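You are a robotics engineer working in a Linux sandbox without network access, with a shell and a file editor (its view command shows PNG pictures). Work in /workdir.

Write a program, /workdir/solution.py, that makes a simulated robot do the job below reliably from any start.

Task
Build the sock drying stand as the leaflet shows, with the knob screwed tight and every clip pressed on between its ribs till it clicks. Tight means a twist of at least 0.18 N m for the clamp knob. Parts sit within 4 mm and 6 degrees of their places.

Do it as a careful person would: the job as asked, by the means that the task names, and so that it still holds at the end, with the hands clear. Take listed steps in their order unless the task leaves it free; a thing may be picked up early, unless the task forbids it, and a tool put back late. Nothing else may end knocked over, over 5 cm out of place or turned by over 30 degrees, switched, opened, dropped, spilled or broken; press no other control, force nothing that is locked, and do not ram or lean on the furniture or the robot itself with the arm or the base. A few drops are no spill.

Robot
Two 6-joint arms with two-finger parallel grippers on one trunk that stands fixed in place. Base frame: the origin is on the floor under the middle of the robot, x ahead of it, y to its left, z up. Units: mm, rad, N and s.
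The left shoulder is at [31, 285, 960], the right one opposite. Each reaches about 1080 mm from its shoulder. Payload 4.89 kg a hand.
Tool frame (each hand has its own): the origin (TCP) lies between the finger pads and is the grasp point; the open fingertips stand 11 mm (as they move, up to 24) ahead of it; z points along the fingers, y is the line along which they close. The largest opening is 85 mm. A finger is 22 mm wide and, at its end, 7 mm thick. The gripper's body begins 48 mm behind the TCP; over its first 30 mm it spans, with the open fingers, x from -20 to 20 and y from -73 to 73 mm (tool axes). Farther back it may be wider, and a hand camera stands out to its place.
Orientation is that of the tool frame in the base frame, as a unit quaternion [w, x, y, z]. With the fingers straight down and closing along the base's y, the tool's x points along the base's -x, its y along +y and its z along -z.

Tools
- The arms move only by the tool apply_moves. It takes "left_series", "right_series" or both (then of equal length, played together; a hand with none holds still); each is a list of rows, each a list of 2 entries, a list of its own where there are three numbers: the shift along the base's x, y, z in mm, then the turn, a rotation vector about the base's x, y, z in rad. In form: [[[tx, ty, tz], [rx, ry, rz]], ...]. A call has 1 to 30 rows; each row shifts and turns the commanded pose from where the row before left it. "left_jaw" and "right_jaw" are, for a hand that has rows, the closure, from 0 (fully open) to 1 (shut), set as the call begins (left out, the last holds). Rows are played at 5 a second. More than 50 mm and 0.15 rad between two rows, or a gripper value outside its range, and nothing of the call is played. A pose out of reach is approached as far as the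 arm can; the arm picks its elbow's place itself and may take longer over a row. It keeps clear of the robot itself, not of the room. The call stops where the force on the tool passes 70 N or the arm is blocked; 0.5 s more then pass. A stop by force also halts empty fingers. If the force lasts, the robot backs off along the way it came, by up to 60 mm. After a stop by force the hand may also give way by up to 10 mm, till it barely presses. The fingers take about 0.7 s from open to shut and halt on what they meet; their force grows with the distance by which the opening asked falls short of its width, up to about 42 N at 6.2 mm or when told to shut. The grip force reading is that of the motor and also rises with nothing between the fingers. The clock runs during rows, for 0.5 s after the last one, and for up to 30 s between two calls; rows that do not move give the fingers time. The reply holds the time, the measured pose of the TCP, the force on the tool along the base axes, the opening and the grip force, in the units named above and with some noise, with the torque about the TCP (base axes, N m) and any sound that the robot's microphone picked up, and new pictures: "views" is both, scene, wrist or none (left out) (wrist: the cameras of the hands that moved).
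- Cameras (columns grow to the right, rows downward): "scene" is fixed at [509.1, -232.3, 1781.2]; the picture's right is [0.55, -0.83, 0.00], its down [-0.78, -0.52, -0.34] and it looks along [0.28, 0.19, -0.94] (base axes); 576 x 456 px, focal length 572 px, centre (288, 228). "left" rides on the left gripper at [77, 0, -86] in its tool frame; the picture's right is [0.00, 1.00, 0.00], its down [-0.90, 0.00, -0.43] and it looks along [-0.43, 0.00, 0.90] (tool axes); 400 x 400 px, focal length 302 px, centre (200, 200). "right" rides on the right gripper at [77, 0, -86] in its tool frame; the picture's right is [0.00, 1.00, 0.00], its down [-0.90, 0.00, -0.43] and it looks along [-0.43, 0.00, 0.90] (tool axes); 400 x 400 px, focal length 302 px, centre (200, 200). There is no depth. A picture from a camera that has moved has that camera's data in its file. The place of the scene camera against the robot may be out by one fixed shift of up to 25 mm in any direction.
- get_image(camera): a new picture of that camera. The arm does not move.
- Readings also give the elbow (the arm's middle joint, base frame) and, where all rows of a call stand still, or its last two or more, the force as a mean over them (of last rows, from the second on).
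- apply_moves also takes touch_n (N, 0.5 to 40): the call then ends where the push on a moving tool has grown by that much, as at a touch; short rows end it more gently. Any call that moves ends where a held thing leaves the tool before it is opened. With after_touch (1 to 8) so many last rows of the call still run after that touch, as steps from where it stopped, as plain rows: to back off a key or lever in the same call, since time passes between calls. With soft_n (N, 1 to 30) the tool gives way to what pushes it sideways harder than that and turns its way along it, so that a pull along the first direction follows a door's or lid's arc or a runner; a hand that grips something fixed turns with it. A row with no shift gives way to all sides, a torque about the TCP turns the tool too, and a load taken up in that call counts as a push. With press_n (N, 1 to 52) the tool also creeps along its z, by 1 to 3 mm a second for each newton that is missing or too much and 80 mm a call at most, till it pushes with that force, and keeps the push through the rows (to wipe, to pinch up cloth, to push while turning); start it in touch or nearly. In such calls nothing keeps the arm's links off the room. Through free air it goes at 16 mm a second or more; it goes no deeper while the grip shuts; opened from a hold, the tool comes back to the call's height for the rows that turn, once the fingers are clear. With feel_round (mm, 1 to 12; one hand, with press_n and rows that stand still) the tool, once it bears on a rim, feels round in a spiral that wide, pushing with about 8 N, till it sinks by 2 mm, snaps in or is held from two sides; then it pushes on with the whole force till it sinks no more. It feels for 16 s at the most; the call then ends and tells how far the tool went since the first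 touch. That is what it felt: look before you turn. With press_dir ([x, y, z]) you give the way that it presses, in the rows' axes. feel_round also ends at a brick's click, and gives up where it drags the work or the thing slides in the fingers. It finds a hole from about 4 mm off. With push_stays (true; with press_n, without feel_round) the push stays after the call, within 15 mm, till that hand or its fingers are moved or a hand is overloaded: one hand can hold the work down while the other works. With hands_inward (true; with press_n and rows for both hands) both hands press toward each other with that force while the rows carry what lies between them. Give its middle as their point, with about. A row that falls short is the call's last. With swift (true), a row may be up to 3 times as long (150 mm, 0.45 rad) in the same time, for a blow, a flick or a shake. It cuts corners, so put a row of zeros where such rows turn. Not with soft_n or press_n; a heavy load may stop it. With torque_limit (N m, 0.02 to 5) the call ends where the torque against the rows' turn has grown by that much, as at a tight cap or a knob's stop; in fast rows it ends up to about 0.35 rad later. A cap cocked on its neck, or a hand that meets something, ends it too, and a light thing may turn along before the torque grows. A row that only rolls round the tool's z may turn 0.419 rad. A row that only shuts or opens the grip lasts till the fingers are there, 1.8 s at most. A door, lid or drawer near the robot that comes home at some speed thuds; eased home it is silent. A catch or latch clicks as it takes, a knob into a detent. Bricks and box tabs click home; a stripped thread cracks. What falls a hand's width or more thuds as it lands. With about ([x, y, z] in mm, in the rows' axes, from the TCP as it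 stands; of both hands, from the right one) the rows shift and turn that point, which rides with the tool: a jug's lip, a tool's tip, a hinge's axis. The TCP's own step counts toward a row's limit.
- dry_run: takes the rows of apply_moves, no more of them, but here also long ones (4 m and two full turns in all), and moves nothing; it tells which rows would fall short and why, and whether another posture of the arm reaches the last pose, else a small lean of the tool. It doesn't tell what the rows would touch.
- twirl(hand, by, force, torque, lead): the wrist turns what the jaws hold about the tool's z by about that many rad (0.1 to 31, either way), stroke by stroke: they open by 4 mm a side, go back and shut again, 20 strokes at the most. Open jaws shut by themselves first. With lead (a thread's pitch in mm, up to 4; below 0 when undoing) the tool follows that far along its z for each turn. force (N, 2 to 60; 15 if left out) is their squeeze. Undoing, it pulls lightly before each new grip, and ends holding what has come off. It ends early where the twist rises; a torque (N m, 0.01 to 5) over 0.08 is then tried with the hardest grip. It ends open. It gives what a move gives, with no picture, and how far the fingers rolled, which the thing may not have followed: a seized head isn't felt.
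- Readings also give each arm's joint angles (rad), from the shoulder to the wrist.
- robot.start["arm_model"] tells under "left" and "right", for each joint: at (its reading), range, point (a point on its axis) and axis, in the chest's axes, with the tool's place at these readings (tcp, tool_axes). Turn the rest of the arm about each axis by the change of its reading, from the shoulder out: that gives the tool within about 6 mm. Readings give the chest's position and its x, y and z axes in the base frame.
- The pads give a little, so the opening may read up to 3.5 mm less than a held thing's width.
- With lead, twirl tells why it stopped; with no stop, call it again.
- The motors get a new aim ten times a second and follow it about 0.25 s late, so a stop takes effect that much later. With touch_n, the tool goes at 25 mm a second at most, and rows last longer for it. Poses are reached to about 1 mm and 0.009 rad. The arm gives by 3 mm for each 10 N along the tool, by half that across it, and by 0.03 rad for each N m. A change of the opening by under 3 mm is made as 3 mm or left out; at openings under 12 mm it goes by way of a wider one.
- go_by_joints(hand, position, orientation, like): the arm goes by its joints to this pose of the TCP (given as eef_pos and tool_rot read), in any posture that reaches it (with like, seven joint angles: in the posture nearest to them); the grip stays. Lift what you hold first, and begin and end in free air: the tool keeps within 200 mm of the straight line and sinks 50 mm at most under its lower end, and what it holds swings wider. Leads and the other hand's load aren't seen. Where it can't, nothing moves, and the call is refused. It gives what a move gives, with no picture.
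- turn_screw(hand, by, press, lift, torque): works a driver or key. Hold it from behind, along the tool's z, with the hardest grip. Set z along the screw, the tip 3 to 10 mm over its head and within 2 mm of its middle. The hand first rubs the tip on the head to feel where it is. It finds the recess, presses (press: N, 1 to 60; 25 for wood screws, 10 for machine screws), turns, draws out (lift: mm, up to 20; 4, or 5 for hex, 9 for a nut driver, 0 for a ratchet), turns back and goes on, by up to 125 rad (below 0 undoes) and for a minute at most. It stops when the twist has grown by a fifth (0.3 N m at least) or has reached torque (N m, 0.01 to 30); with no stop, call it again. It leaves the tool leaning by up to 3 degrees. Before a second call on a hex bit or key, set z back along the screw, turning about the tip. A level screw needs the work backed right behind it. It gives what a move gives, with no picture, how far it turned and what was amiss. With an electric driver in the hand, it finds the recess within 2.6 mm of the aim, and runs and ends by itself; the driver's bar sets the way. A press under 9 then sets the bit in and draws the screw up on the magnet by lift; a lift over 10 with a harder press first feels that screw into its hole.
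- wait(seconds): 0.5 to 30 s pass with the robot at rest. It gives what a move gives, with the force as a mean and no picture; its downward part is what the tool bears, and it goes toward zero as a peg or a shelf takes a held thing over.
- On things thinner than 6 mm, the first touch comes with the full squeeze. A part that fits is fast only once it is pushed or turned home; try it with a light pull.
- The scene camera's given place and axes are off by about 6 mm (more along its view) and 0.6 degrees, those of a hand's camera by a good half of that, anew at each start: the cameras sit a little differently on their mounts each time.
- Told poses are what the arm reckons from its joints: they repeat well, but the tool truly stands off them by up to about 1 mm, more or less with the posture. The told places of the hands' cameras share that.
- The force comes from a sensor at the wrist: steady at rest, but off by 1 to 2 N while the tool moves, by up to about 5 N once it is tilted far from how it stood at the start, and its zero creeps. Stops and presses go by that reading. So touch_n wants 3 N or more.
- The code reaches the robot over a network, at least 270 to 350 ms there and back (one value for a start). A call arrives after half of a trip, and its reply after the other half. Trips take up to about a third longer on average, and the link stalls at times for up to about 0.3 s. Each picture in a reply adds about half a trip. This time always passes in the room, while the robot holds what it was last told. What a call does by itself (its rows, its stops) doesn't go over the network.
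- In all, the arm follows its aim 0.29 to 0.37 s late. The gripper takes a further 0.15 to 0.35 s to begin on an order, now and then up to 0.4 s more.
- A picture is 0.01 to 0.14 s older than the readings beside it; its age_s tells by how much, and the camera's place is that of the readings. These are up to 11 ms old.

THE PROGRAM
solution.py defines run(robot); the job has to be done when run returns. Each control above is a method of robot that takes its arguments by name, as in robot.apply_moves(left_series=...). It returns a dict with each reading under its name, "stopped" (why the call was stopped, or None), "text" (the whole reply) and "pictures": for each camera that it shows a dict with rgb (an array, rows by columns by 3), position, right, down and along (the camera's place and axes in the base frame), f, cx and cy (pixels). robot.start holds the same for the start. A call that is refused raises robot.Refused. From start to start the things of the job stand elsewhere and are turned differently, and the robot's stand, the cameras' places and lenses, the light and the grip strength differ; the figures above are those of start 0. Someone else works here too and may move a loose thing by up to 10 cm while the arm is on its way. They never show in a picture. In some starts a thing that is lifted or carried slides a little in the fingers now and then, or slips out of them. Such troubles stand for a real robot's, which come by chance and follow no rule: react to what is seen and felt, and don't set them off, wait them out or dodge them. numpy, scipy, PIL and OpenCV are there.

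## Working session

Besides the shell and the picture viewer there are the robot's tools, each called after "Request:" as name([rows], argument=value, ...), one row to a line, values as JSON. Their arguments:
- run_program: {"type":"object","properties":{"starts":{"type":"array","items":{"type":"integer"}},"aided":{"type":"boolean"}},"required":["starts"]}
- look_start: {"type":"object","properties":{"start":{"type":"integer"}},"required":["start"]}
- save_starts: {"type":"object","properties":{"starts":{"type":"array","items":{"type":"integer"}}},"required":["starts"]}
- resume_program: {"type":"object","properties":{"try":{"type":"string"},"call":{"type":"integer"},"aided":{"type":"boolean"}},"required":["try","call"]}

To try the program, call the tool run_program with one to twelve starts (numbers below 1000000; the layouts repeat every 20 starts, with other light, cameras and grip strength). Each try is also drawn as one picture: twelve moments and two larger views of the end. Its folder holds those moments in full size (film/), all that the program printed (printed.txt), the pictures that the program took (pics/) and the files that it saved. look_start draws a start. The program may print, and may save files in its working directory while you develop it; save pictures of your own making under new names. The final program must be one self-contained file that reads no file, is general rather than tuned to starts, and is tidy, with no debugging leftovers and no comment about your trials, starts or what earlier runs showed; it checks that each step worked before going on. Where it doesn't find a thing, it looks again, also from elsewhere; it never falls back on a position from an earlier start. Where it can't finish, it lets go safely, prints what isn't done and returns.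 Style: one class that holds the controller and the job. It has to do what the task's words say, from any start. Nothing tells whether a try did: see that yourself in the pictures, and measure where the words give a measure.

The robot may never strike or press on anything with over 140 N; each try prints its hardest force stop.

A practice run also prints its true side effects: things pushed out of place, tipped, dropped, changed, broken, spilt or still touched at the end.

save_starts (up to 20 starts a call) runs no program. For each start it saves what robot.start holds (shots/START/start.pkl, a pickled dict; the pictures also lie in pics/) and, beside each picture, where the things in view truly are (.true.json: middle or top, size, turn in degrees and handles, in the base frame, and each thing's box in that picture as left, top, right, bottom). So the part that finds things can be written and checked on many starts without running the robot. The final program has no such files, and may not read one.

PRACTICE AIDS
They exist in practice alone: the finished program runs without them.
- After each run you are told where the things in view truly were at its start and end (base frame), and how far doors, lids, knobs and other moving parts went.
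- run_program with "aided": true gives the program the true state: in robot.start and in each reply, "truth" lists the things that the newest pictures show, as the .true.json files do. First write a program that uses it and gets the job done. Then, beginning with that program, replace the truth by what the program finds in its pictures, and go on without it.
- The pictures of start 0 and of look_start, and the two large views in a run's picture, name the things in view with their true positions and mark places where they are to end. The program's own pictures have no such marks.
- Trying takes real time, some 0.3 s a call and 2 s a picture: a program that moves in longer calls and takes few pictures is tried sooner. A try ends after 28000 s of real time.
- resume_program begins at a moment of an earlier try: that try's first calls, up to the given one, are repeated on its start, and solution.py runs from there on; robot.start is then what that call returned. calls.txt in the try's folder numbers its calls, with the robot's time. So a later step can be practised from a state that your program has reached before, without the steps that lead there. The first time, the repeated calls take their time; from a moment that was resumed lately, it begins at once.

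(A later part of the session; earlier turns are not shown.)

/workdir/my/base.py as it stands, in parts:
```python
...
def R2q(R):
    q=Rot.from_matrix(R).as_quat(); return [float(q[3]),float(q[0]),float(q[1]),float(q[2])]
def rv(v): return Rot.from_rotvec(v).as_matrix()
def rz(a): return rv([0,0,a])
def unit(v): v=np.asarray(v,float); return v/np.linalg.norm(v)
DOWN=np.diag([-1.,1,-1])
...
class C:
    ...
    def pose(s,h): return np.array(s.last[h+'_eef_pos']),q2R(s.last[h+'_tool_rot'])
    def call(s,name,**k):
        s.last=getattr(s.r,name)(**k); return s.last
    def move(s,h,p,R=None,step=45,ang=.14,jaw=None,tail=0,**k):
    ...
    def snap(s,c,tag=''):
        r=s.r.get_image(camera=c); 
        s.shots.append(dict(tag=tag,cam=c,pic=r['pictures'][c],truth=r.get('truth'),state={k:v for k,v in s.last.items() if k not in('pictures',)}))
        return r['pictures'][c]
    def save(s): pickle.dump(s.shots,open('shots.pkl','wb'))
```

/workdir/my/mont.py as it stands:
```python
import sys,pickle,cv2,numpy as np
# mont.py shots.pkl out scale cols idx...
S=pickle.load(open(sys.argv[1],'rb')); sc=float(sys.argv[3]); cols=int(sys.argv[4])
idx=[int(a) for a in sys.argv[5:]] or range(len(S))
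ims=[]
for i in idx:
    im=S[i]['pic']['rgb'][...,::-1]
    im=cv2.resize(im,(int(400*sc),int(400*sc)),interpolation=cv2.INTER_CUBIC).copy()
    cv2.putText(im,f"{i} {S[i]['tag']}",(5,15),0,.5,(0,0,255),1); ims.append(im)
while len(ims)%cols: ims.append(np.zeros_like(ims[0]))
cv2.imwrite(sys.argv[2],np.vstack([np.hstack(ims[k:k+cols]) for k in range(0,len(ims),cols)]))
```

View /workdir/my/a.png

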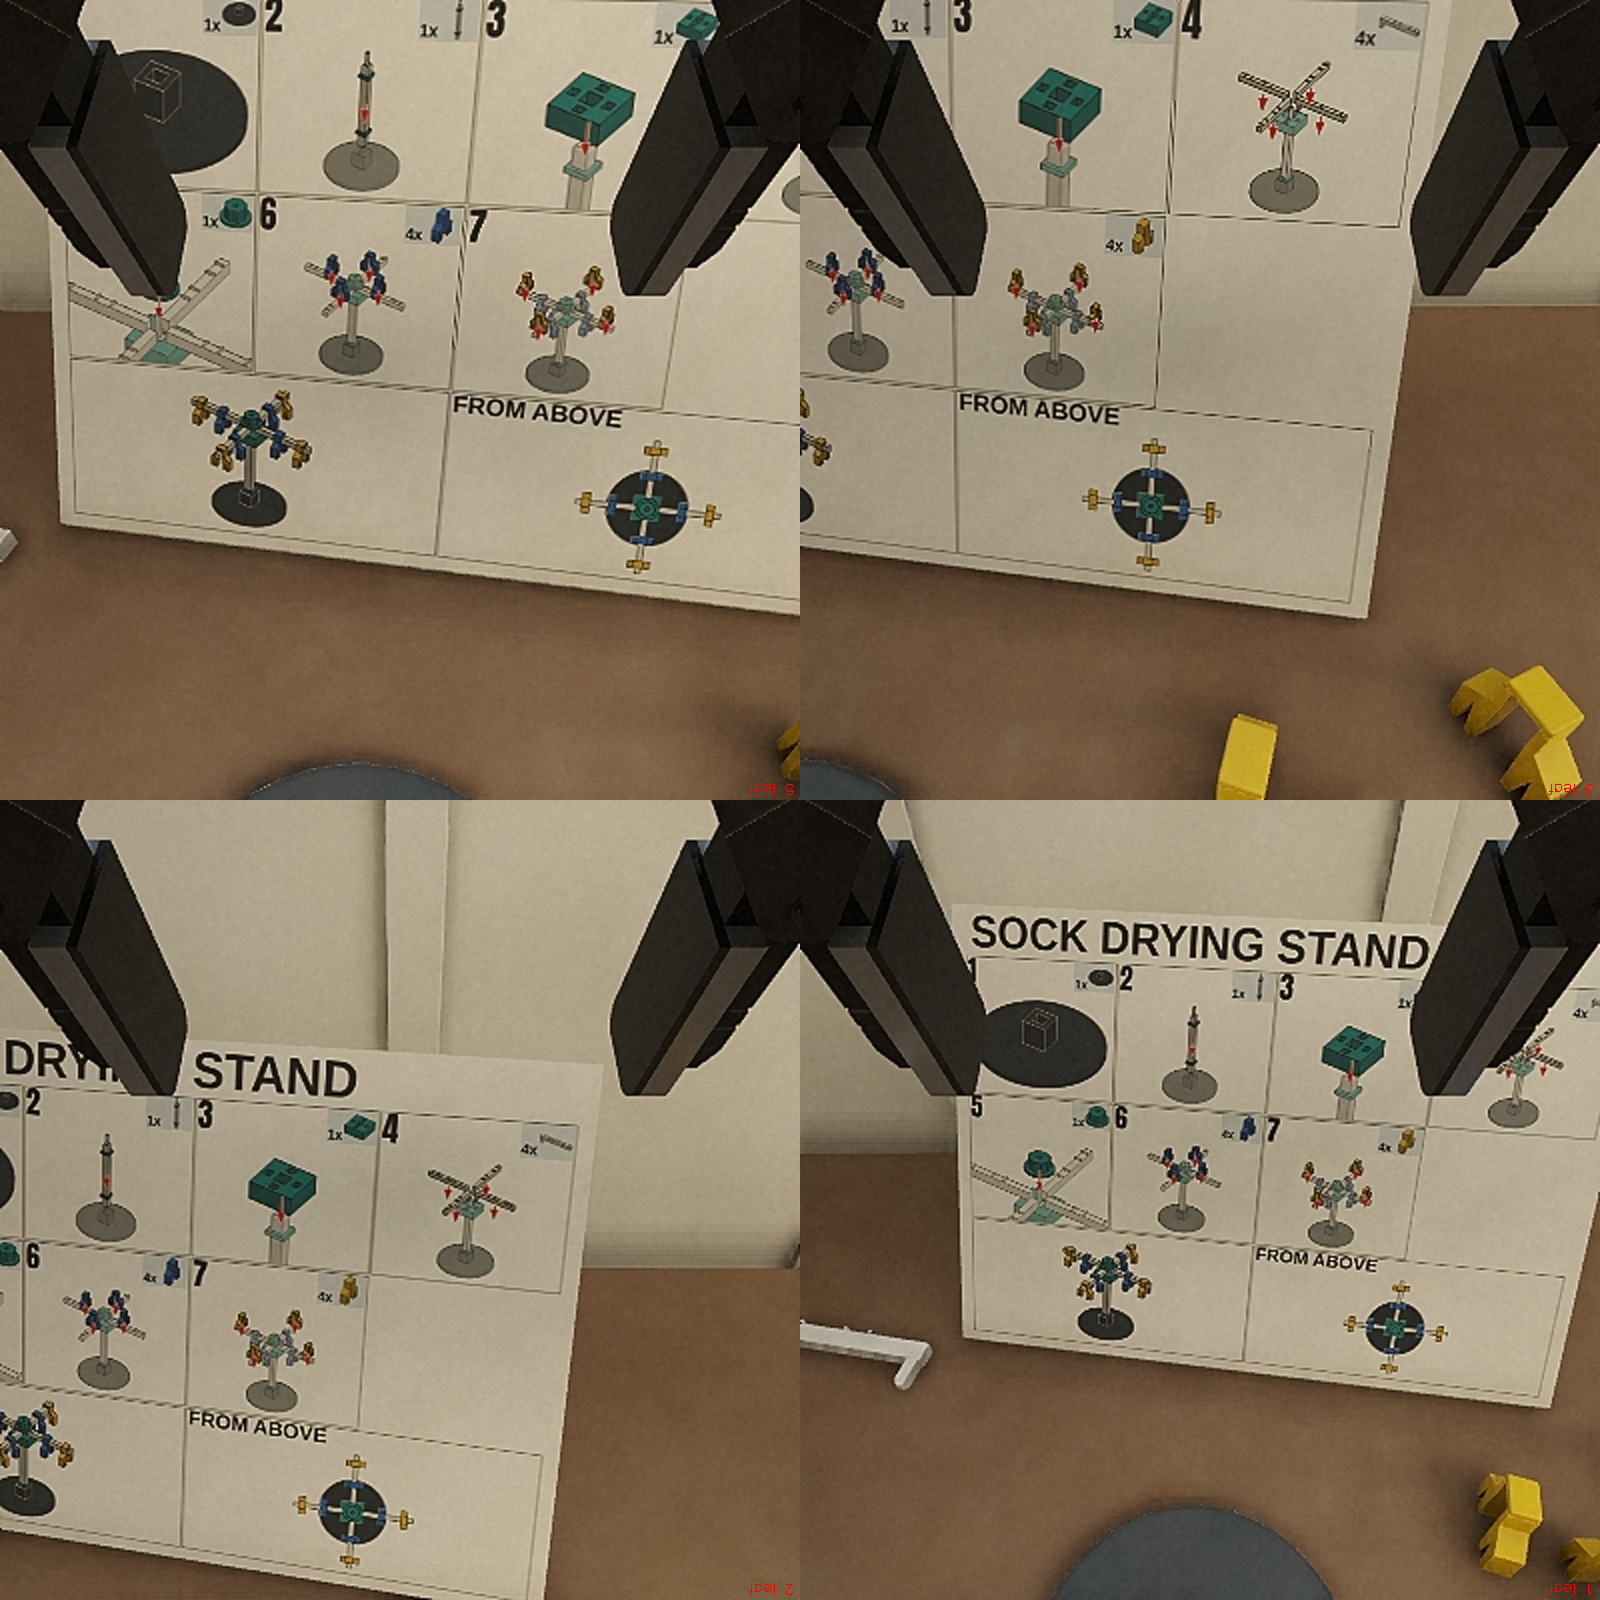

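```bash
cd /workdir; python3 my/mont.py runs/003_start0/shots.pkl my/a.png 1.5 3 6 7 8 9 10 11 12 13 14
```

```text
(no output)
```

View /workdir/my/a.png

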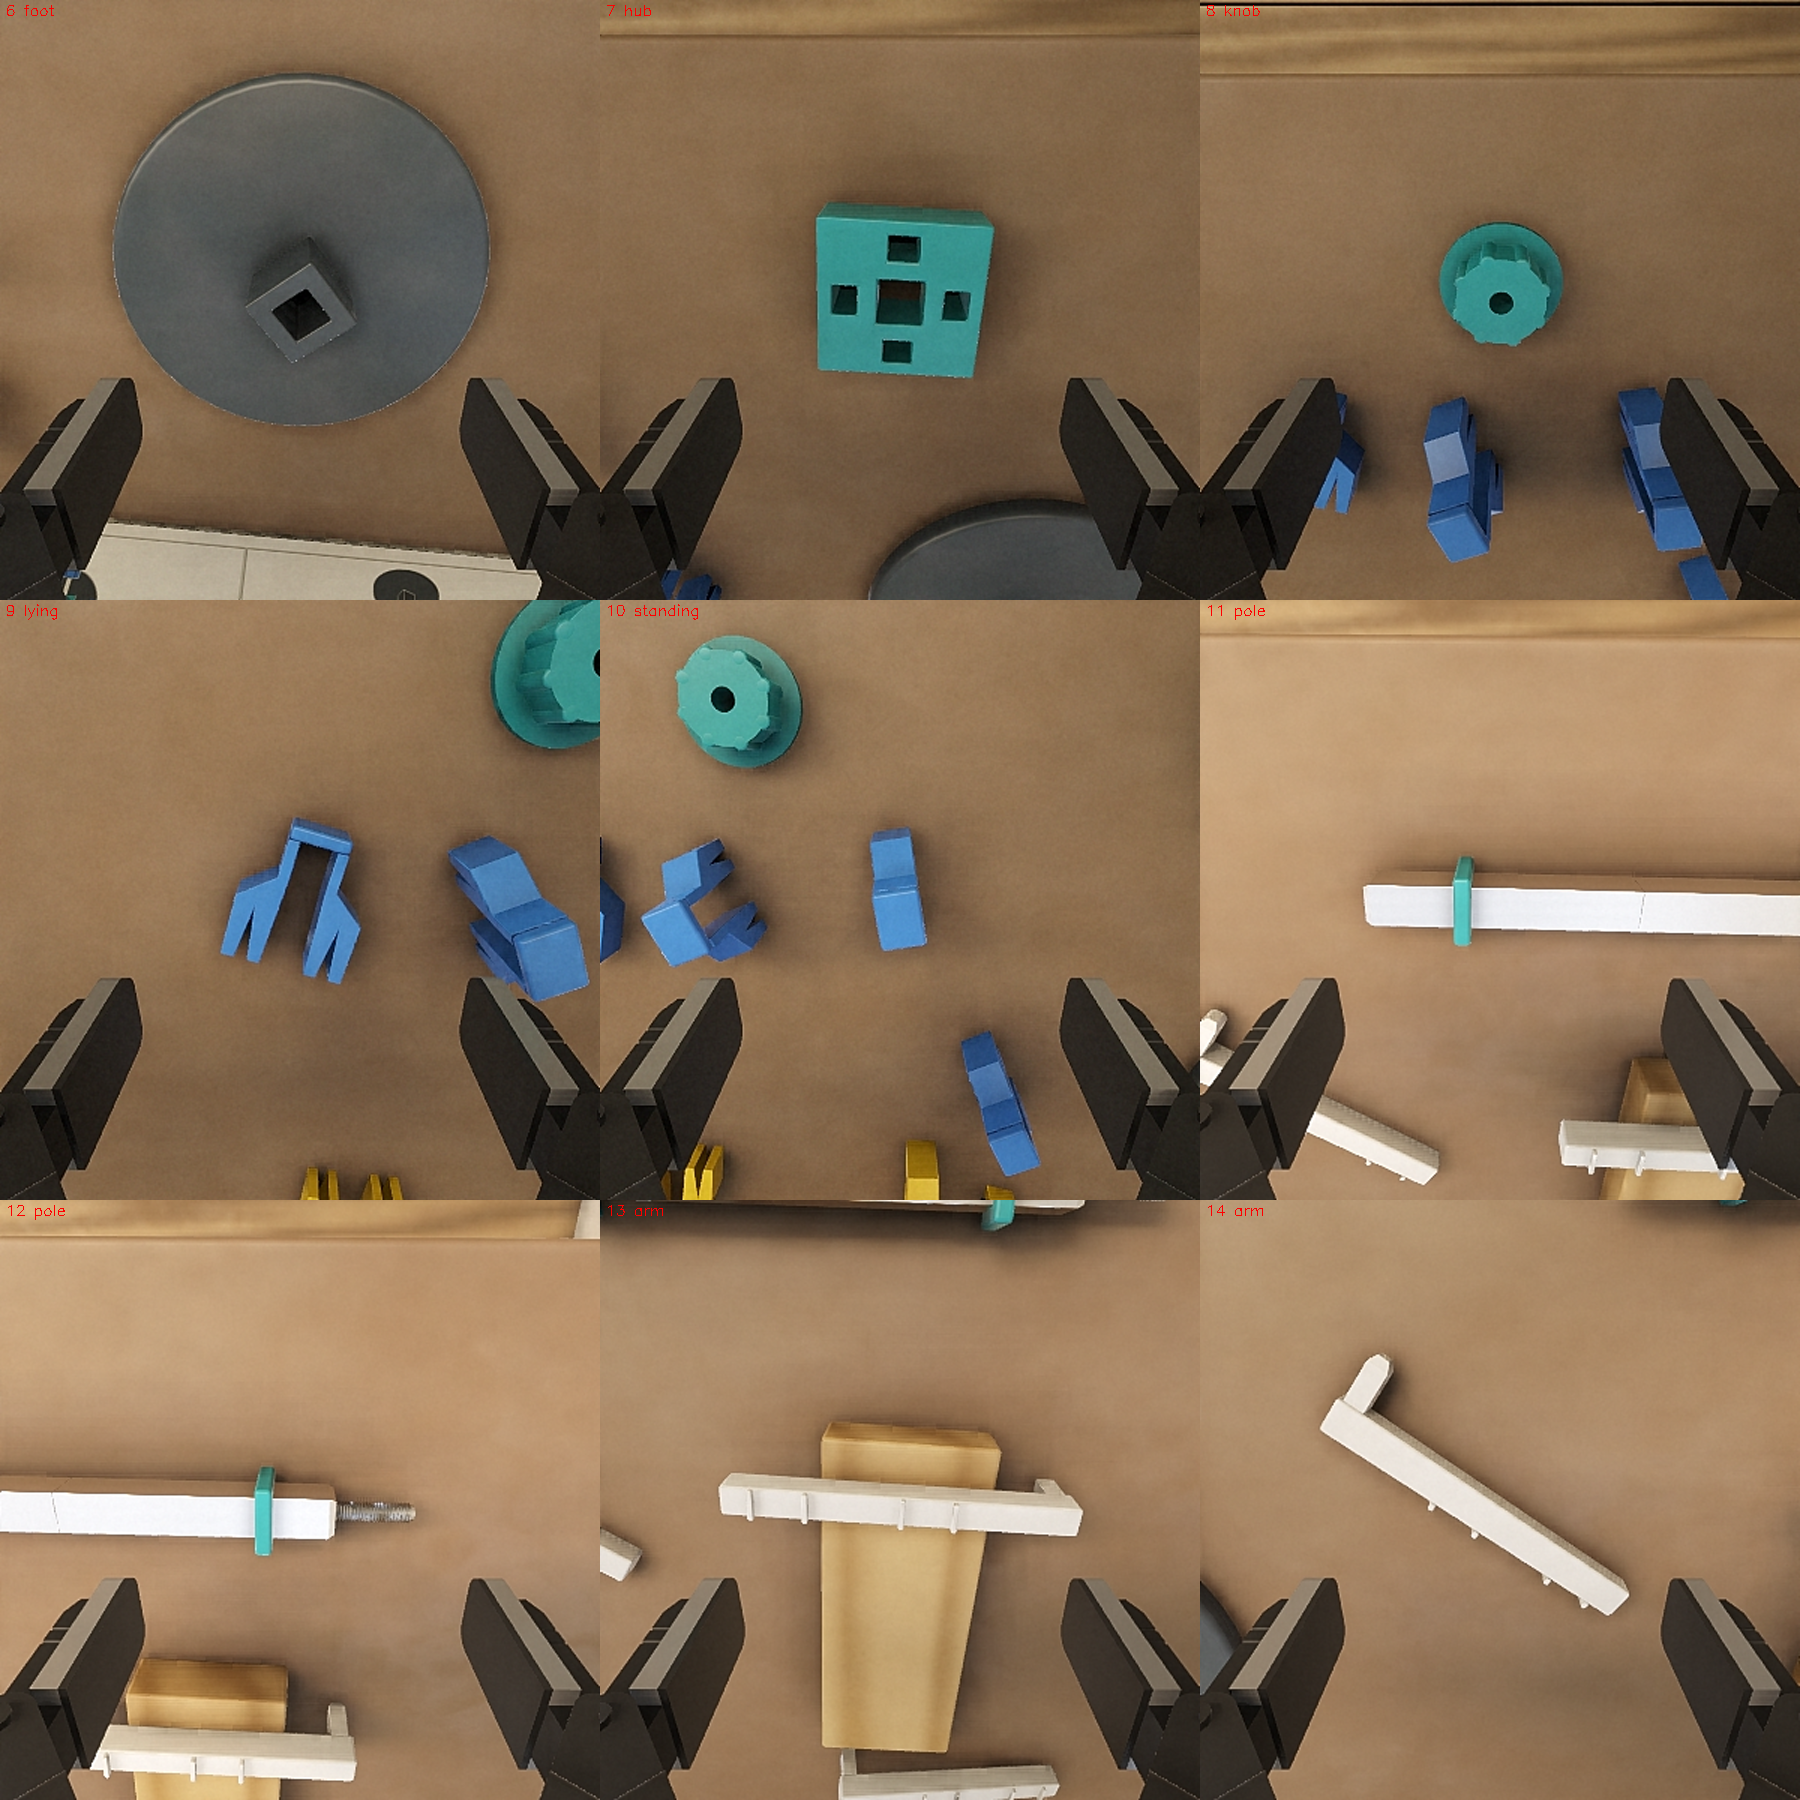

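```bash
cd /workdir; cat > my/rect.py <<'E'
import pickle,cv2,numpy as np
def proj(pic,P):
    d=np.asarray(P,float)-pic['position']
    z=d@pic['along']
    return np.stack([pic['cx']+pic['f']*(d@pic['right'])/z,pic['cy']+pic['f']*(d@pic['down'])/z],-1)
def rect(pic,o,ex,ey,wx,wy,s=8,grid=10,off=-0.5):
    o,ex,ey=[np.array(a,float) for a in (o,ex,ey)]
    X,Y=np.meshgrid((np.arange(int(2*wx*s))/s-wx),(np.arange(int(2*wy*s))/s-wy))
    uv=(proj(pic,o+X[...,None]*ex+Y[...,None]*ey)+off).astype(np.float32)
    im=cv2.remap(np.ascontiguousarray(pic['rgb'][...,::-1]),uv[...,0],uv[...,1],cv2.INTER_CUBIC)
    if grid:
        g=im.copy()
        for x in range(-int(wx//grid)*grid,int(wx)+1,grid):
            cv2.line(g,(int((x+wx)*s),0),(int((x+wx)*s),9999),(0,0,255),1); cv2.putText(im,str(x),(int((x+wx)*s)+2,12),0,.4,(255,255,255),1)
        for y in range(-int(wy//grid)*grid,int(wy)+1,grid):
            cv2.line(g,(0,int((y+wy)*s)),(9999,int((y+wy)*s)),(0,0,255),1); cv2.putText(im,str(y),(2,int((y+wy)*s)-2),0,.4,(255,255,255),1)
        im=cv2.addWeighted(im,.7,g,.3,0)
    return im
def ax(deg):
    a=np.radians(deg); return [np.cos(a),np.sin(a),0],[np.sin(a),-np.cos(a),0]
def stack(rows):
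    R=[]
    for r in rows:
        h=max(i.shape[0] for i in r); R.append(np.hstack([np.pad(i,((0,h-i.shape[0]),(0,0),(0,0))) for i in r]))
    w=max(i.shape[1] for i in R); return np.vstack([np.pad(i,((0,0),(0,w-i.shape[1]),(0,0))) for i in R])
E
python3 - <<'E'
import sys; sys.path.insert(0,'my')
from rect import *
S=pickle.load(open('runs/003_start0/shots.pkl','rb')); P=[s['pic'] for s in S]
a=rect(P[6],[884,-57,784],*ax(-145),25,25,10)
b=rect(P[7],[685,-123,764],*ax(87),33,33,10)
c=rect(P[8],[674,-350,762],*ax(0),28,28,10)
d=rect(P[9],[750,-435,756],*ax(-6),32,28,10)
e=rect(P[14],[799,145,752],*ax(54),72,24,8)
cv2.imwrite('my/a.png',stack([[a,b,c],[d,e]]))
a=rect(P[11],[690,296,761],*ax(89),120,17,7)
b=rect(P[12],[690,296,761],*ax(89),120,17,7)
b2=rect(P[12],[690,296,753],*ax(89),120,17,7)
c=rect(P[13],[799,325,778],*ax(-94),72,17,10)
cv2.imwrite('my/b.png',stack([[a],[b],[b2],[c]]))
E
```

```text
(no output)
```

View /workdir/my/a.png

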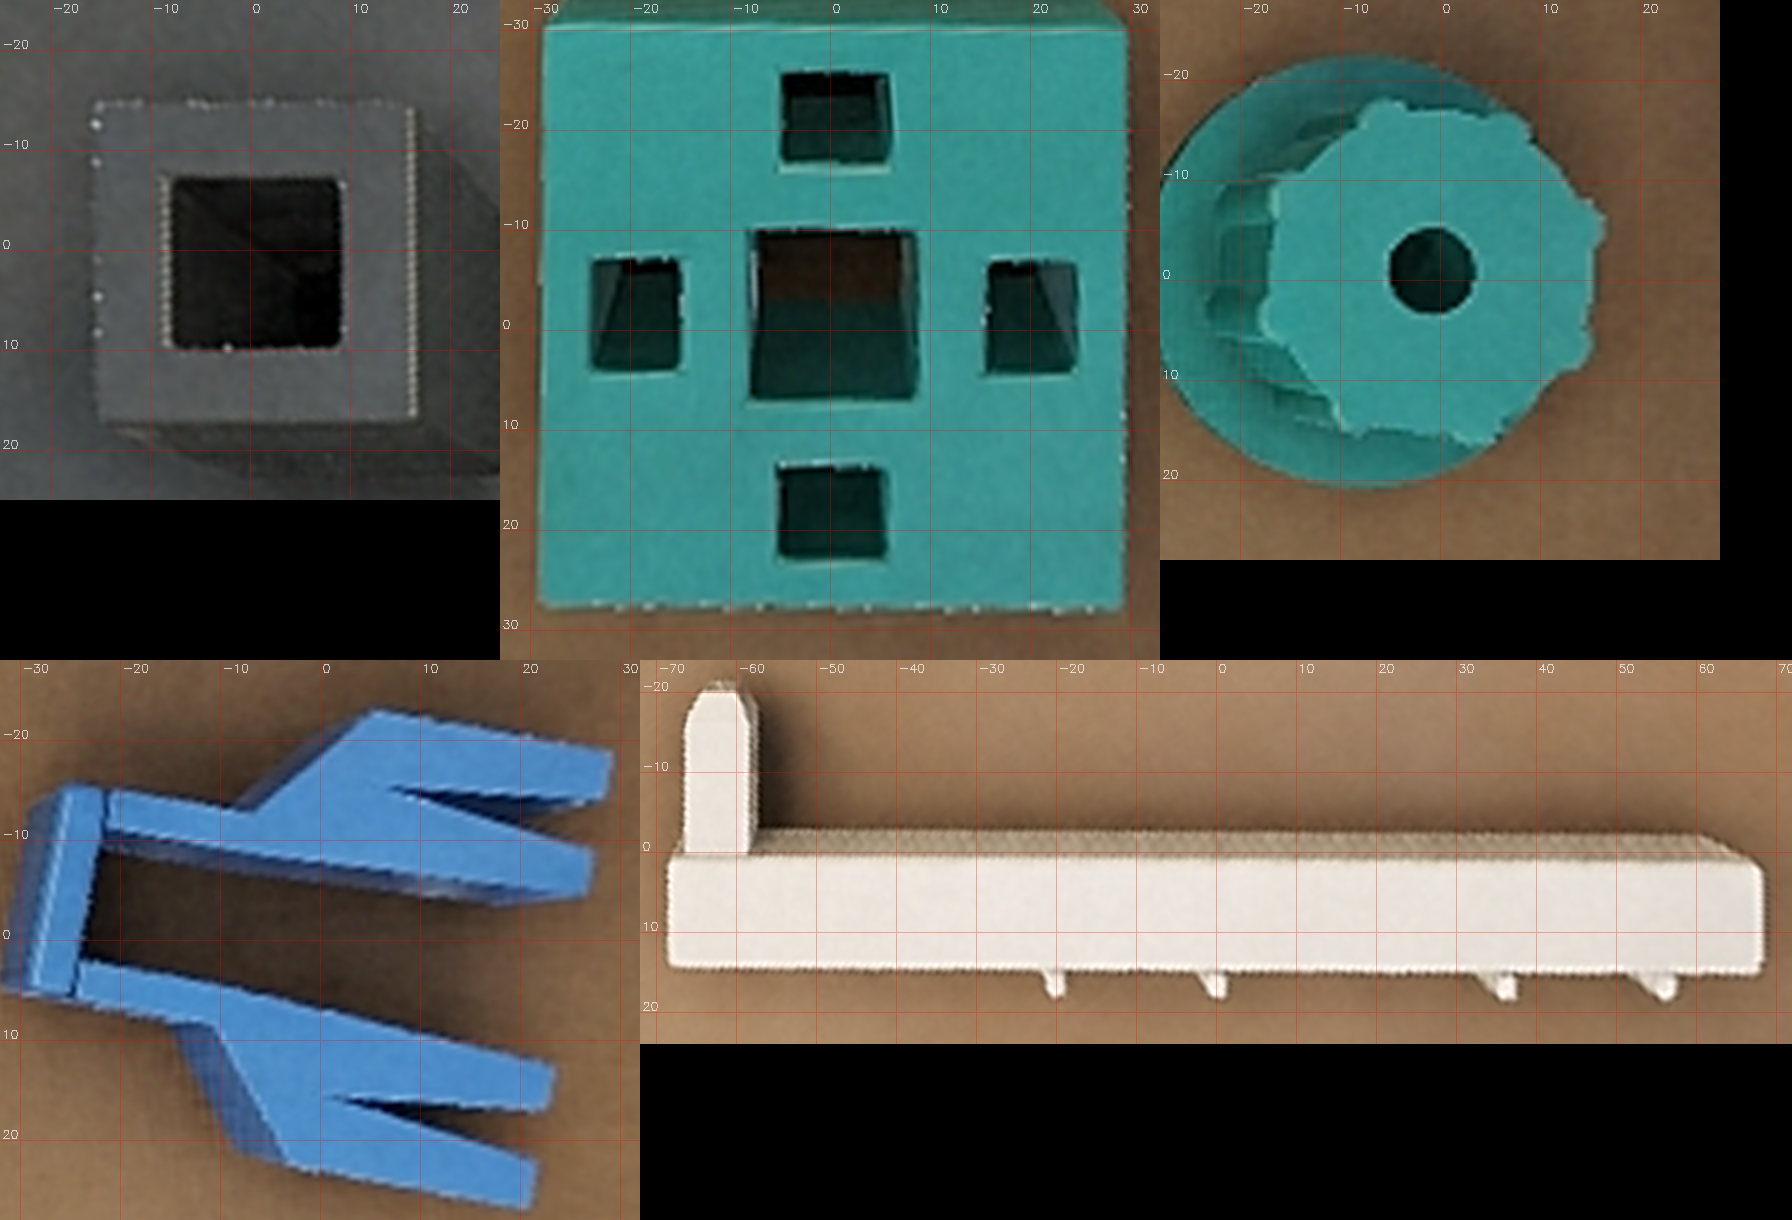

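View /workdir/my/b.png

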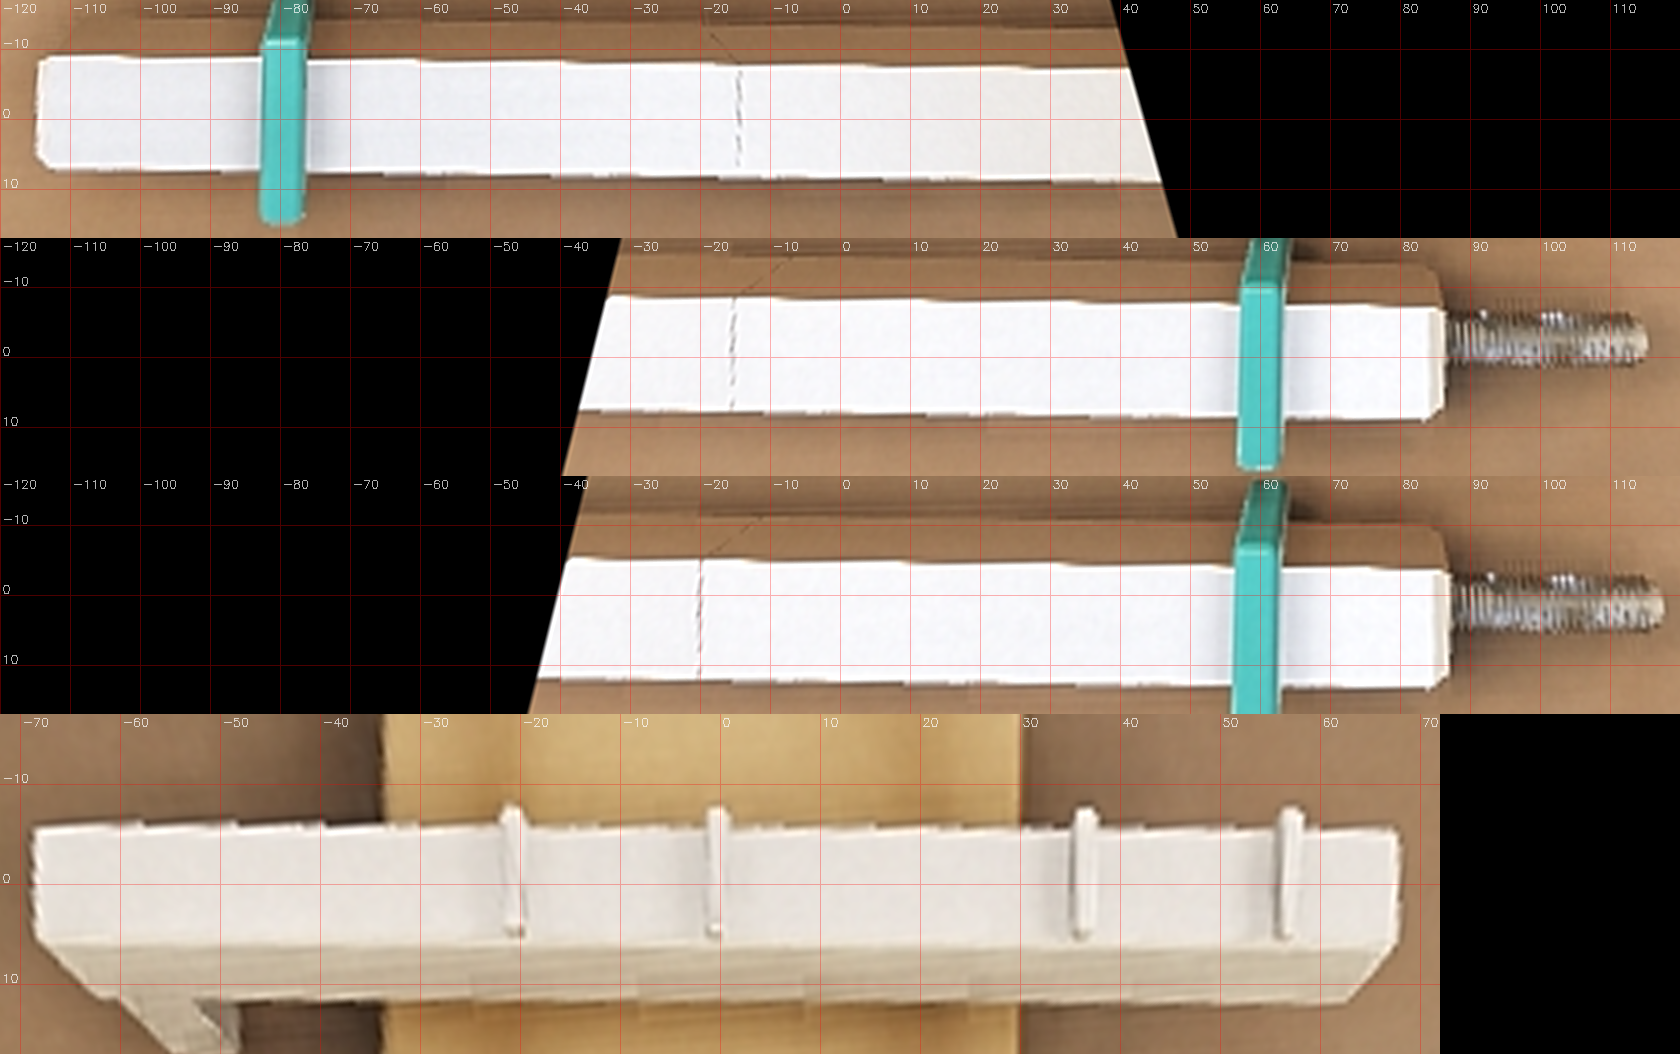

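```bash
cd /workdir
python3 - <<'E'
import sys; sys.path.insert(0,'my')
from rect import *
ims=[]
for s in range(20):
    d=pickle.load(open(f'shots/{s}/start.pkl','rb'))
    if s<6: print(d['chest position'],d['left_eef_pos'],d['right_eef_pos'],d['arm_model']['right']['point'][0])
    im=rect(d['pictures']['scene'],[950,0,740],[0,-1,0],[-1,0,0],900,500,.25,100)
    cv2.putText(im,str(s),(20,240),0,.8,(0,255,0),2)
    ims.append(im)
cv2.imwrite('my/a.png',stack([ims[k:k+4] for k in range(0,20,4)]))
E
```

```text
[0.1, 0.1, 959.8] [531.2, 179.6, 1017.3] [512.7, -314.4, 1009.9] [60.0, -420.0, 0.0]
[-0.0, -0.0, 960.1] [643.1, 209.2, 1030.8] [655.8, -314.0, 989.0] [60.0, -420.0, 0.0]
[0.1, 0.0, 959.8] [596.3, 290.1, 1026.8] [625.6, -213.7, 1058.5] [60.0, -420.0, 0.0]
[-0.0, 0.0, 960.1] [665.5, 233.7, 987.0] [598.7, -238.6, 1011.4] [60.0, -420.0, 0.0]
[-0.1, -0.1, 959.9] [706.6, 249.5, 1011.2] [534.3, -170.5, 1080.6] [60.0, -420.0, 0.0]
[-0.0, -0.1, 960.1] [649.9, 211.9, 1081.2] [558.9, -286.8, 1000.1] [60.0, -420.0, 0.0]
```

View /workdir/my/a.png

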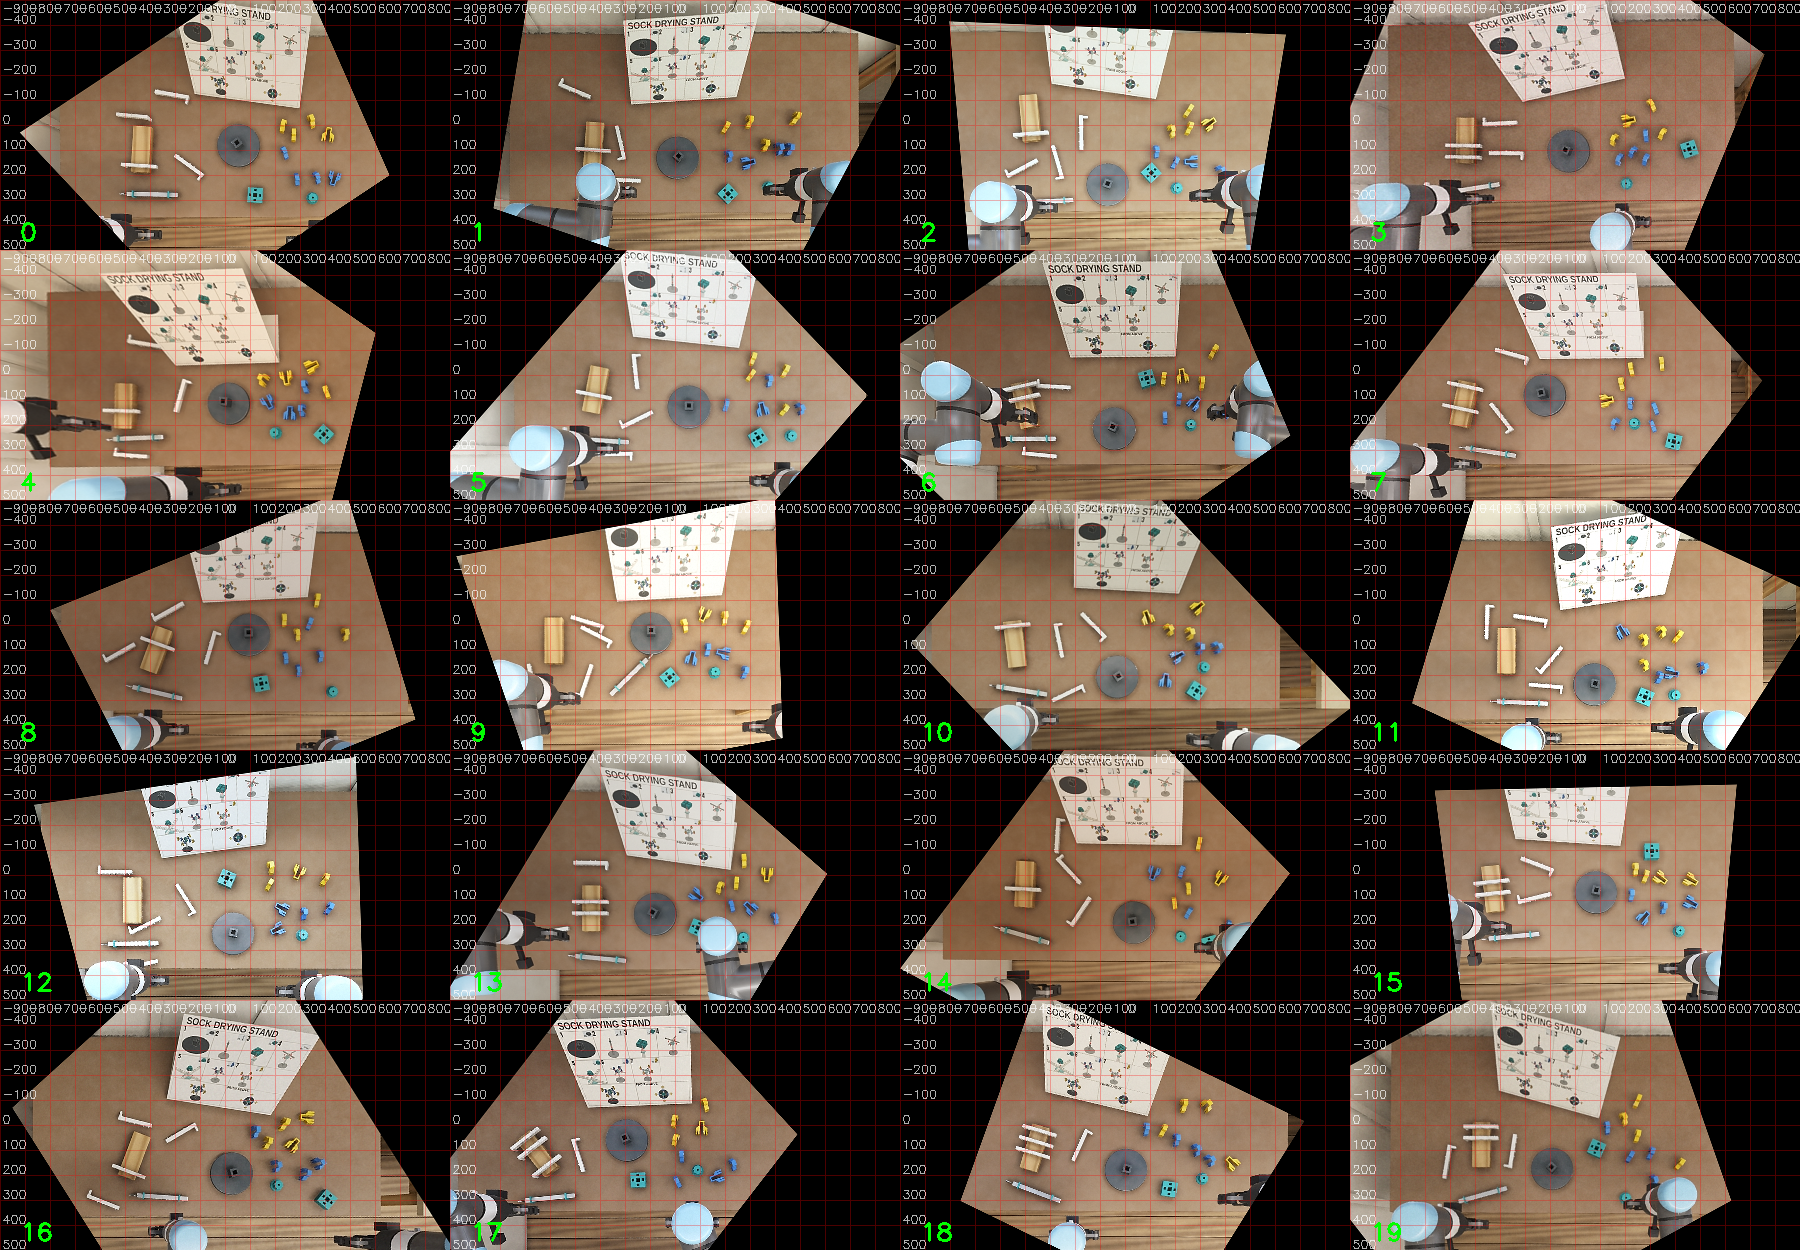

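```bash
cd /workdir; cat >> my/base.py <<'E'
def ry(a): return rv([0,a,0])
def frame(z,y):
    z=unit(z); y=unit(np.array(y,float)-z*np.dot(z,y)); return np.array([np.cross(y,z),y,z]).T
def jaw(w): return float(np.clip(1-w/85,0,1))
class X(C):
    def rep(s,h,tag):
        r=s.last
        extra=[l for l in r['text'].split('\n') if not l.startswith(('left_','right_','chest','time_s')) and 'joints allow' not in l]
        print(tag,'t',r['time_s'],'p',r[h+'_eef_pos'],'F',r[h+'_contact_force'],'T',r[h+'_wrist_torque'],'op',r[h+'_opening'],'g',r[h+'_grasp_force'],r['stopped'],extra)
    def still(s,h,n=3,j=None,**k):
        if j is not None: k[h+'_jaw']=j
        return s.call('apply_moves',**{h+'_series':[[[0,0,0],[0,0,0]]]*n},**k)
    def go(s,h,p,R=None,**k):
        s.move(h,p,R,tail=2,**k); return s.move(h,p,R,tail=1)
    def truth(s,name,cam='scene'):
        T=s.r.get_image(camera=cam)['truth']
        T=T['things'] if isinstance(T,dict) else T
        L=[t for t in T if name in t['name']]
        print('  truth',[(t['name'],t['centre'],t['yaw'],t['tilt']) for t in L]); return L
E
cat > my/e2.py <<'E'
def run(robot):
    c=X(robot); D=np.radians
    h='right'
    # foot
    f=np.array([764,12,0.]); R=rz(D(-104+90))@DOWN
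    c.move(h,[764,12,900],R,jaw=jaw(55)); c.go(h,[764,12,772],R); c.rep(h,'at foot')
    c.still(h,6,1); c.rep(h,'grip')
    c.move(h,[764,12,782],R,step=5,tail=4); c.rep(h,'lift')
    R=rz(D(-13))@DOWN
    c.go(h,[700,-20,782],R,step=20); c.rep(h,'moved')
    c.move(h,[700,-20,765],R,step=3,touch_n=8); c.rep(h,'down')
    c.still(h,4); c.rep(h,'still')
    c.still(h,4); c.rep(h,'still')
    c.still(h,4,jaw(55)); c.rep(h,'open')
    p,_=c.pose(h); c.move(h,p+[0,0,110]); c.snap(h,'foot'); 
    c.move(h,[600,-300,1000],DOWN)
    ft=c.truth('foot')[0]
    # pole
    h='left'
    a=D(70); u=np.array([np.cos(a),np.sin(a),0]); w=np.cross([0,0,1],u); ez=np.array([0,0,1.])
    P=np.array([678,381,753.]); g=P+u*(-10)
    z=unit(-ez-u); R=frame(z,w)
    if R[2,0]<0: R=frame(z,-w)
    print(R)
    c.move(h,g-z*120+[0,0,40],R,jaw=jaw(45)); c.snap(h,'pole'); c.go(h,g-z*30,R); c.go(h,g,R); c.rep(h,'at pole')
    c.still(h,6,1); c.rep(h,'grip')
    c.move(h,g+[0,0,170],R,tail=4); c.rep(h,'lift'); c.snap(h,'pole held')
    # object frame: z=u, x=w
    O=np.array([w,np.cross(u,w),u]).T
    Rg=O.T@R; pg=O.T@(g-(P-u*115.5))
    best=None
    for k in range(4):
        O2=rz(D(ft['yaw']+90*k)); R2=O2@Rg
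        sc=R2[:,2]@unit([.7,-.7,0])
        if best is None or sc>best[0]: best=(sc,O2,R2)
    _,O2,R2=best; print(R2)
    F=np.array(ft['centre']); F[2]=784
    r=robot.go_by_joints(hand=h,position=[650,200,980],orientation=R2q(R2)); c.last=r; print(r['left_joint angles'])
    c.move(h,F+[0,0,40]+O2@pg,R2); c.go(h,F+[0,0,6]+O2@pg,R2); c.rep(h,'above'); c.snap(h,'above')
    c.move(h,F+[0,0,-40]+O2@pg,R2,step=3,touch_n=6); c.rep(h,'touch'); print(c.pose(h)[0]-O2@pg)
    c.still(h,5,press_n=25,press_dir=[0,0,-1],feel_round=4); c.rep(h,'feel'); print(c.pose(h)[0]-O2@pg)
    c.still(h,5,press_n=40,press_dir=[0,0,-1]); c.rep(h,'press'); print(c.pose(h)[0]-O2@pg)
    c.still(h,4); c.rep(h,'still'); print(c.pose(h)[0]-O2@pg)
    c.snap(h,'in')
    c.still(h,4,jaw(50)); c.rep(h,'open')
    p,R=c.pose(h); c.move(h,p-R[:,2]*80); c.snap(h,'in'); c.move(h,[550,300,1050])
    c.truth('pole'); c.truth('foot')
    c.save()
E
cat my/base.py my/e2.py > solution.py
```

```text
(no output)
```

Request:
run_program(starts=[18], aided=true)

```text
start 18: the program ran to its end; ended at 86 s after 40 calls; force stops 0; side effects: none; picture: runs/004_start18/film.png
truly, at the start (base frame, mm): stand foot middle [764.0, 12.0, 762.0], turned -104.0 degrees; square pole middle [678.0, 381.0, 753.0], turned 70.0 degrees; arm hub middle [688.0, -158.0, 752.0], turned -8.0 degrees; stand arm middle [859.0, 189.0, 746.0], turned 156.0 degrees; stand arm middle [825.0, 379.0, 762.0], turned -106.0 degrees; stand arm middle [868.0, 366.0, 762.0], turned -106.0 degrees; stand arm middle [912.0, 354.0, 762.0], turned -106.0 degrees; clamp knob middle [732.0, -294.0, 751.0], turned 104.0 degrees; blue sock clip middle [925.0, -64.0, 766.0], turned -88.0 degrees; blue sock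 clip middle [883.0, -183.0, 766.0], turned -87.0 degrees; blue sock clip middle [843.0, -263.0, 766.0], turned -71.0 degrees; blue sock clip middle [802.0, -316.0, 766.0], turned -59.0 degrees; yellow sock clip middle [921.0, -132.0, 766.0], turned -111.0 degrees; yellow sock clip middle [1019.0, -211.0, 766.0], turned -87.0 degrees; yellow sock clip middle [1018.0, -302.0, 766.0], turned -55.0 degrees; yellow sock clip middle [795.0, -408.0, 748.0], turned -124.0 degrees
truly, at the end (base frame, mm): stand foot middle [700.0, -20.0, 762.0], turned -103.0 degrees; square pole middle [712.0, -23.0, 900.0], turned 167.0 degrees; arm hub middle [688.0, -158.0, 752.0], turned -8.0 degrees; stand arm middle [859.0, 189.0, 746.0], turned 156.0 degrees; stand arm middle [825.0, 379.0, 762.0], turned -106.0 degrees; stand arm middle [868.0, 366.0, 762.0], turned -106.0 degrees; stand arm middle [912.0, 354.0, 762.0], turned -106.0 degrees; clamp knob middle [732.0, -294.0, 751.0], turned 104.0 degrees; blue sock clip middle [925.0, -64.0, 766.0], turned -88.0 degrees; blue sock clip middle [883.0, -183.0, 766.0], turned -87.0 degrees; blue sock clip middle [843.0, -263.0, 766.0], turned -71.0 degrees; blue sock clip middle [802.0, -316.0, 766.0], turned -59.0 degrees; yellow sock clip middle [921.0, -132.0, 766.0], turned -111.0 degrees; yellow sock clip middle [1019.0, -211.0, 766.0], turned -87.0 degrees; yellow sock clip middle [1018.0, -302.0, 766.0], turned -55.0 degrees; yellow sock clip middle [795.0, -408.0, 748.0], turned -124.0 degrees
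he tool changed by as much as was asked; the commanded pose now lies on the row's line, as far along as the tool got"]
still t 18.3 p [700.7, -20.0, 775.8] F [-0.2, -0.4, -15.6] T [0.05, 0.01, 0.0] op 32.0 g 25.0 None []
still t 20.1 p [700.3, -19.7, 776.1] F [1.0, -1.0, -14.9] T [0.02, -0.12, -0.03] op 32.0 g 24.6 None []
open t 22.3 p [699.9, -19.6, 776.1] F [-0.1, 0.0, -0.1] T [0.0, -0.01, -0.01] op 54.7 g 0.1 None []
  truth [('stand foot', [700.0, -20.0, 762.0], -103.0, 0)]
[[-2.41844763e-01 -9.39692621e-01 -2.41844763e-01]
 [-6.64463024e-01  3.42020143e-01 -6.64463024e-01]
 [ 7.07106781e-01 -3.20712734e-17 -7.07106781e-01]]
at pole t 38.4 p [677.8, 376.8, 762.9] F [6.0, 23.9, 50.2] T [0.2, 0.34, -0.16] op 44.8 g 11.9 None []
grip t 41.2 p [674.7, 374.1, 764.7] F [-4.2, 18.2, 59.6] T [-0.22, 0.37, -0.09] op 16.0 g 18.9 None []
lift t 43.8 p [670.8, 363.5, 901.2] F [-0.3, 0.6, -1.2] T [-0.1, -0.04, 0.01] op 16.0 g 24.9 None []
[[-6.88983680e-01  2.24951054e-01  6.88983680e-01]
 [ 1.59064416e-01  9.74370065e-01 -1.59064416e-01]
 [-7.07106781e-01 -1.13779800e-17 -7.07106781e-01]]
[0.108, 0.253, 0.0, 2.152, 3.185, 1.485, -0.084]
above t 52.7 p [699.9, -20.2, 895.8] F [0.2, -1.3, -1.6] T [0.14, -0.06, 0.12] op 16.0 g 24.8 None []
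stopped stopped in row 4 (left hand): the force on the tool changed by as much as was asked; the commanded pose now lies on the row's line, as far along as the tool got
touch t 55.0 p [700.2, -20.2, 892.2] F [0.8, -1.3, 0.6] T [0.14, -0.1, 0.13] op 16.0 g 24.5 stopped in row 4 (left hand): the force on the tool changed by as much as was asked; the commanded pose now lies on the row's line, as far along as the tool got ["stopped in row 4 (left hand): the force on the tool changed by as much as was asked; the commanded pose now lies on the row's line, as far along as the tool got"]
[700.2 -20.2 786.7]
feel t 72.6 p [700.1, -20.2, 889.5] F [0.5, -0.7, 6.8] T [0.28, -0.2, 0.19] op 16.0 g 24.6 None ['the left tool went since the first touch: [-0.1, -0.1, -2.8]']
[700.1 -20.2 784. ]
press t 74.6 p [700.4, -20.5, 871.6] F [0.2, -0.9, 16.3] T [0.14, -0.34, 0.17] op 16.0 g 24.1 None []
[700.4 -20.5 766.1]
still t 76.4 p [700.4, -20.6, 871.6] F [0.0, -0.8, 16.9] T [0.14, -0.29, 0.17] op 16.0 g 24.8 None []
[700.4 -20.6 766.1]
open t 80.1 p [700.4, -20.6, 871.6] F [0.5, -1.6, -0.4] T [0.17, -0.03, 0.14] op 50.6 g 0.0 None []
  truth [('square pole', [712.0, -23.0, 900.0], 167.0, 0)]
  truth [('stand foot', [700.0, -20.0, 762.0], -103.0, 0)]
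```

```bash
cd /workdir; head -12 runs/004_start18/printed.txt | cut -c1-200; python3 my/mont.py runs/004_start18/shots.pkl my/a.png 1 3
```

```text
at foot t 5.9 p [764.3, 11.4, 772.5] F [0.0, -0.3, 0.4] T [0.04, 0.0, -0.01] op 55.0 g 0.0 None []
grip t 8.7 p [764.0, 12.3, 775.6] F [-1.9, -1.4, 6.2] T [0.35, -0.18, 0.18] op 32.0 g 25.1 None []
lift t 10.9 p [764.0, 12.3, 775.7] F [-0.2, 0.1, -9.3] T [0.32, -0.31, 0.15] op 32.0 g 25.0 None []
moved t 14.6 p [700.2, -20.2, 781.3] F [0.2, -0.5, -16.2] T [0.08, 0.04, -0.01] op 32.0 g 24.8 None []
stopped stopped in row 6 (right hand): the force on the tool changed by as much as was asked; the commanded pose now lies on the row's line, as far along as the tool got
down t 16.5 p [700.7, -19.9, 775.8] F [-1.2, -1.4, -13.7] T [0.15, -0.15, -0.03] op 32.0 g 24.7 stopped in row 6 (right hand): the force on the tool changed by as much as was asked; the commanded pose
still t 18.3 p [700.7, -20.0, 775.8] F [-0.2, -0.4, -15.6] T [0.05, 0.01, 0.0] op 32.0 g 25.0 None []
still t 20.1 p [700.3, -19.7, 776.1] F [1.0, -1.0, -14.9] T [0.02, -0.12, -0.03] op 32.0 g 24.6 None []
open t 22.3 p [699.9, -19.6, 776.1] F [-0.1, 0.0, -0.1] T [0.0, -0.01, -0.01] op 54.7 g 0.1 None []
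  truth [('stand foot', [700.0, -20.0, 762.0], -103.0, 0)]
[[-2.41844763e-01 -9.39692621e-01 -2.41844763e-01]
 [-6.64463024e-01  3.42020143e-01 -6.64463024e-01]
```

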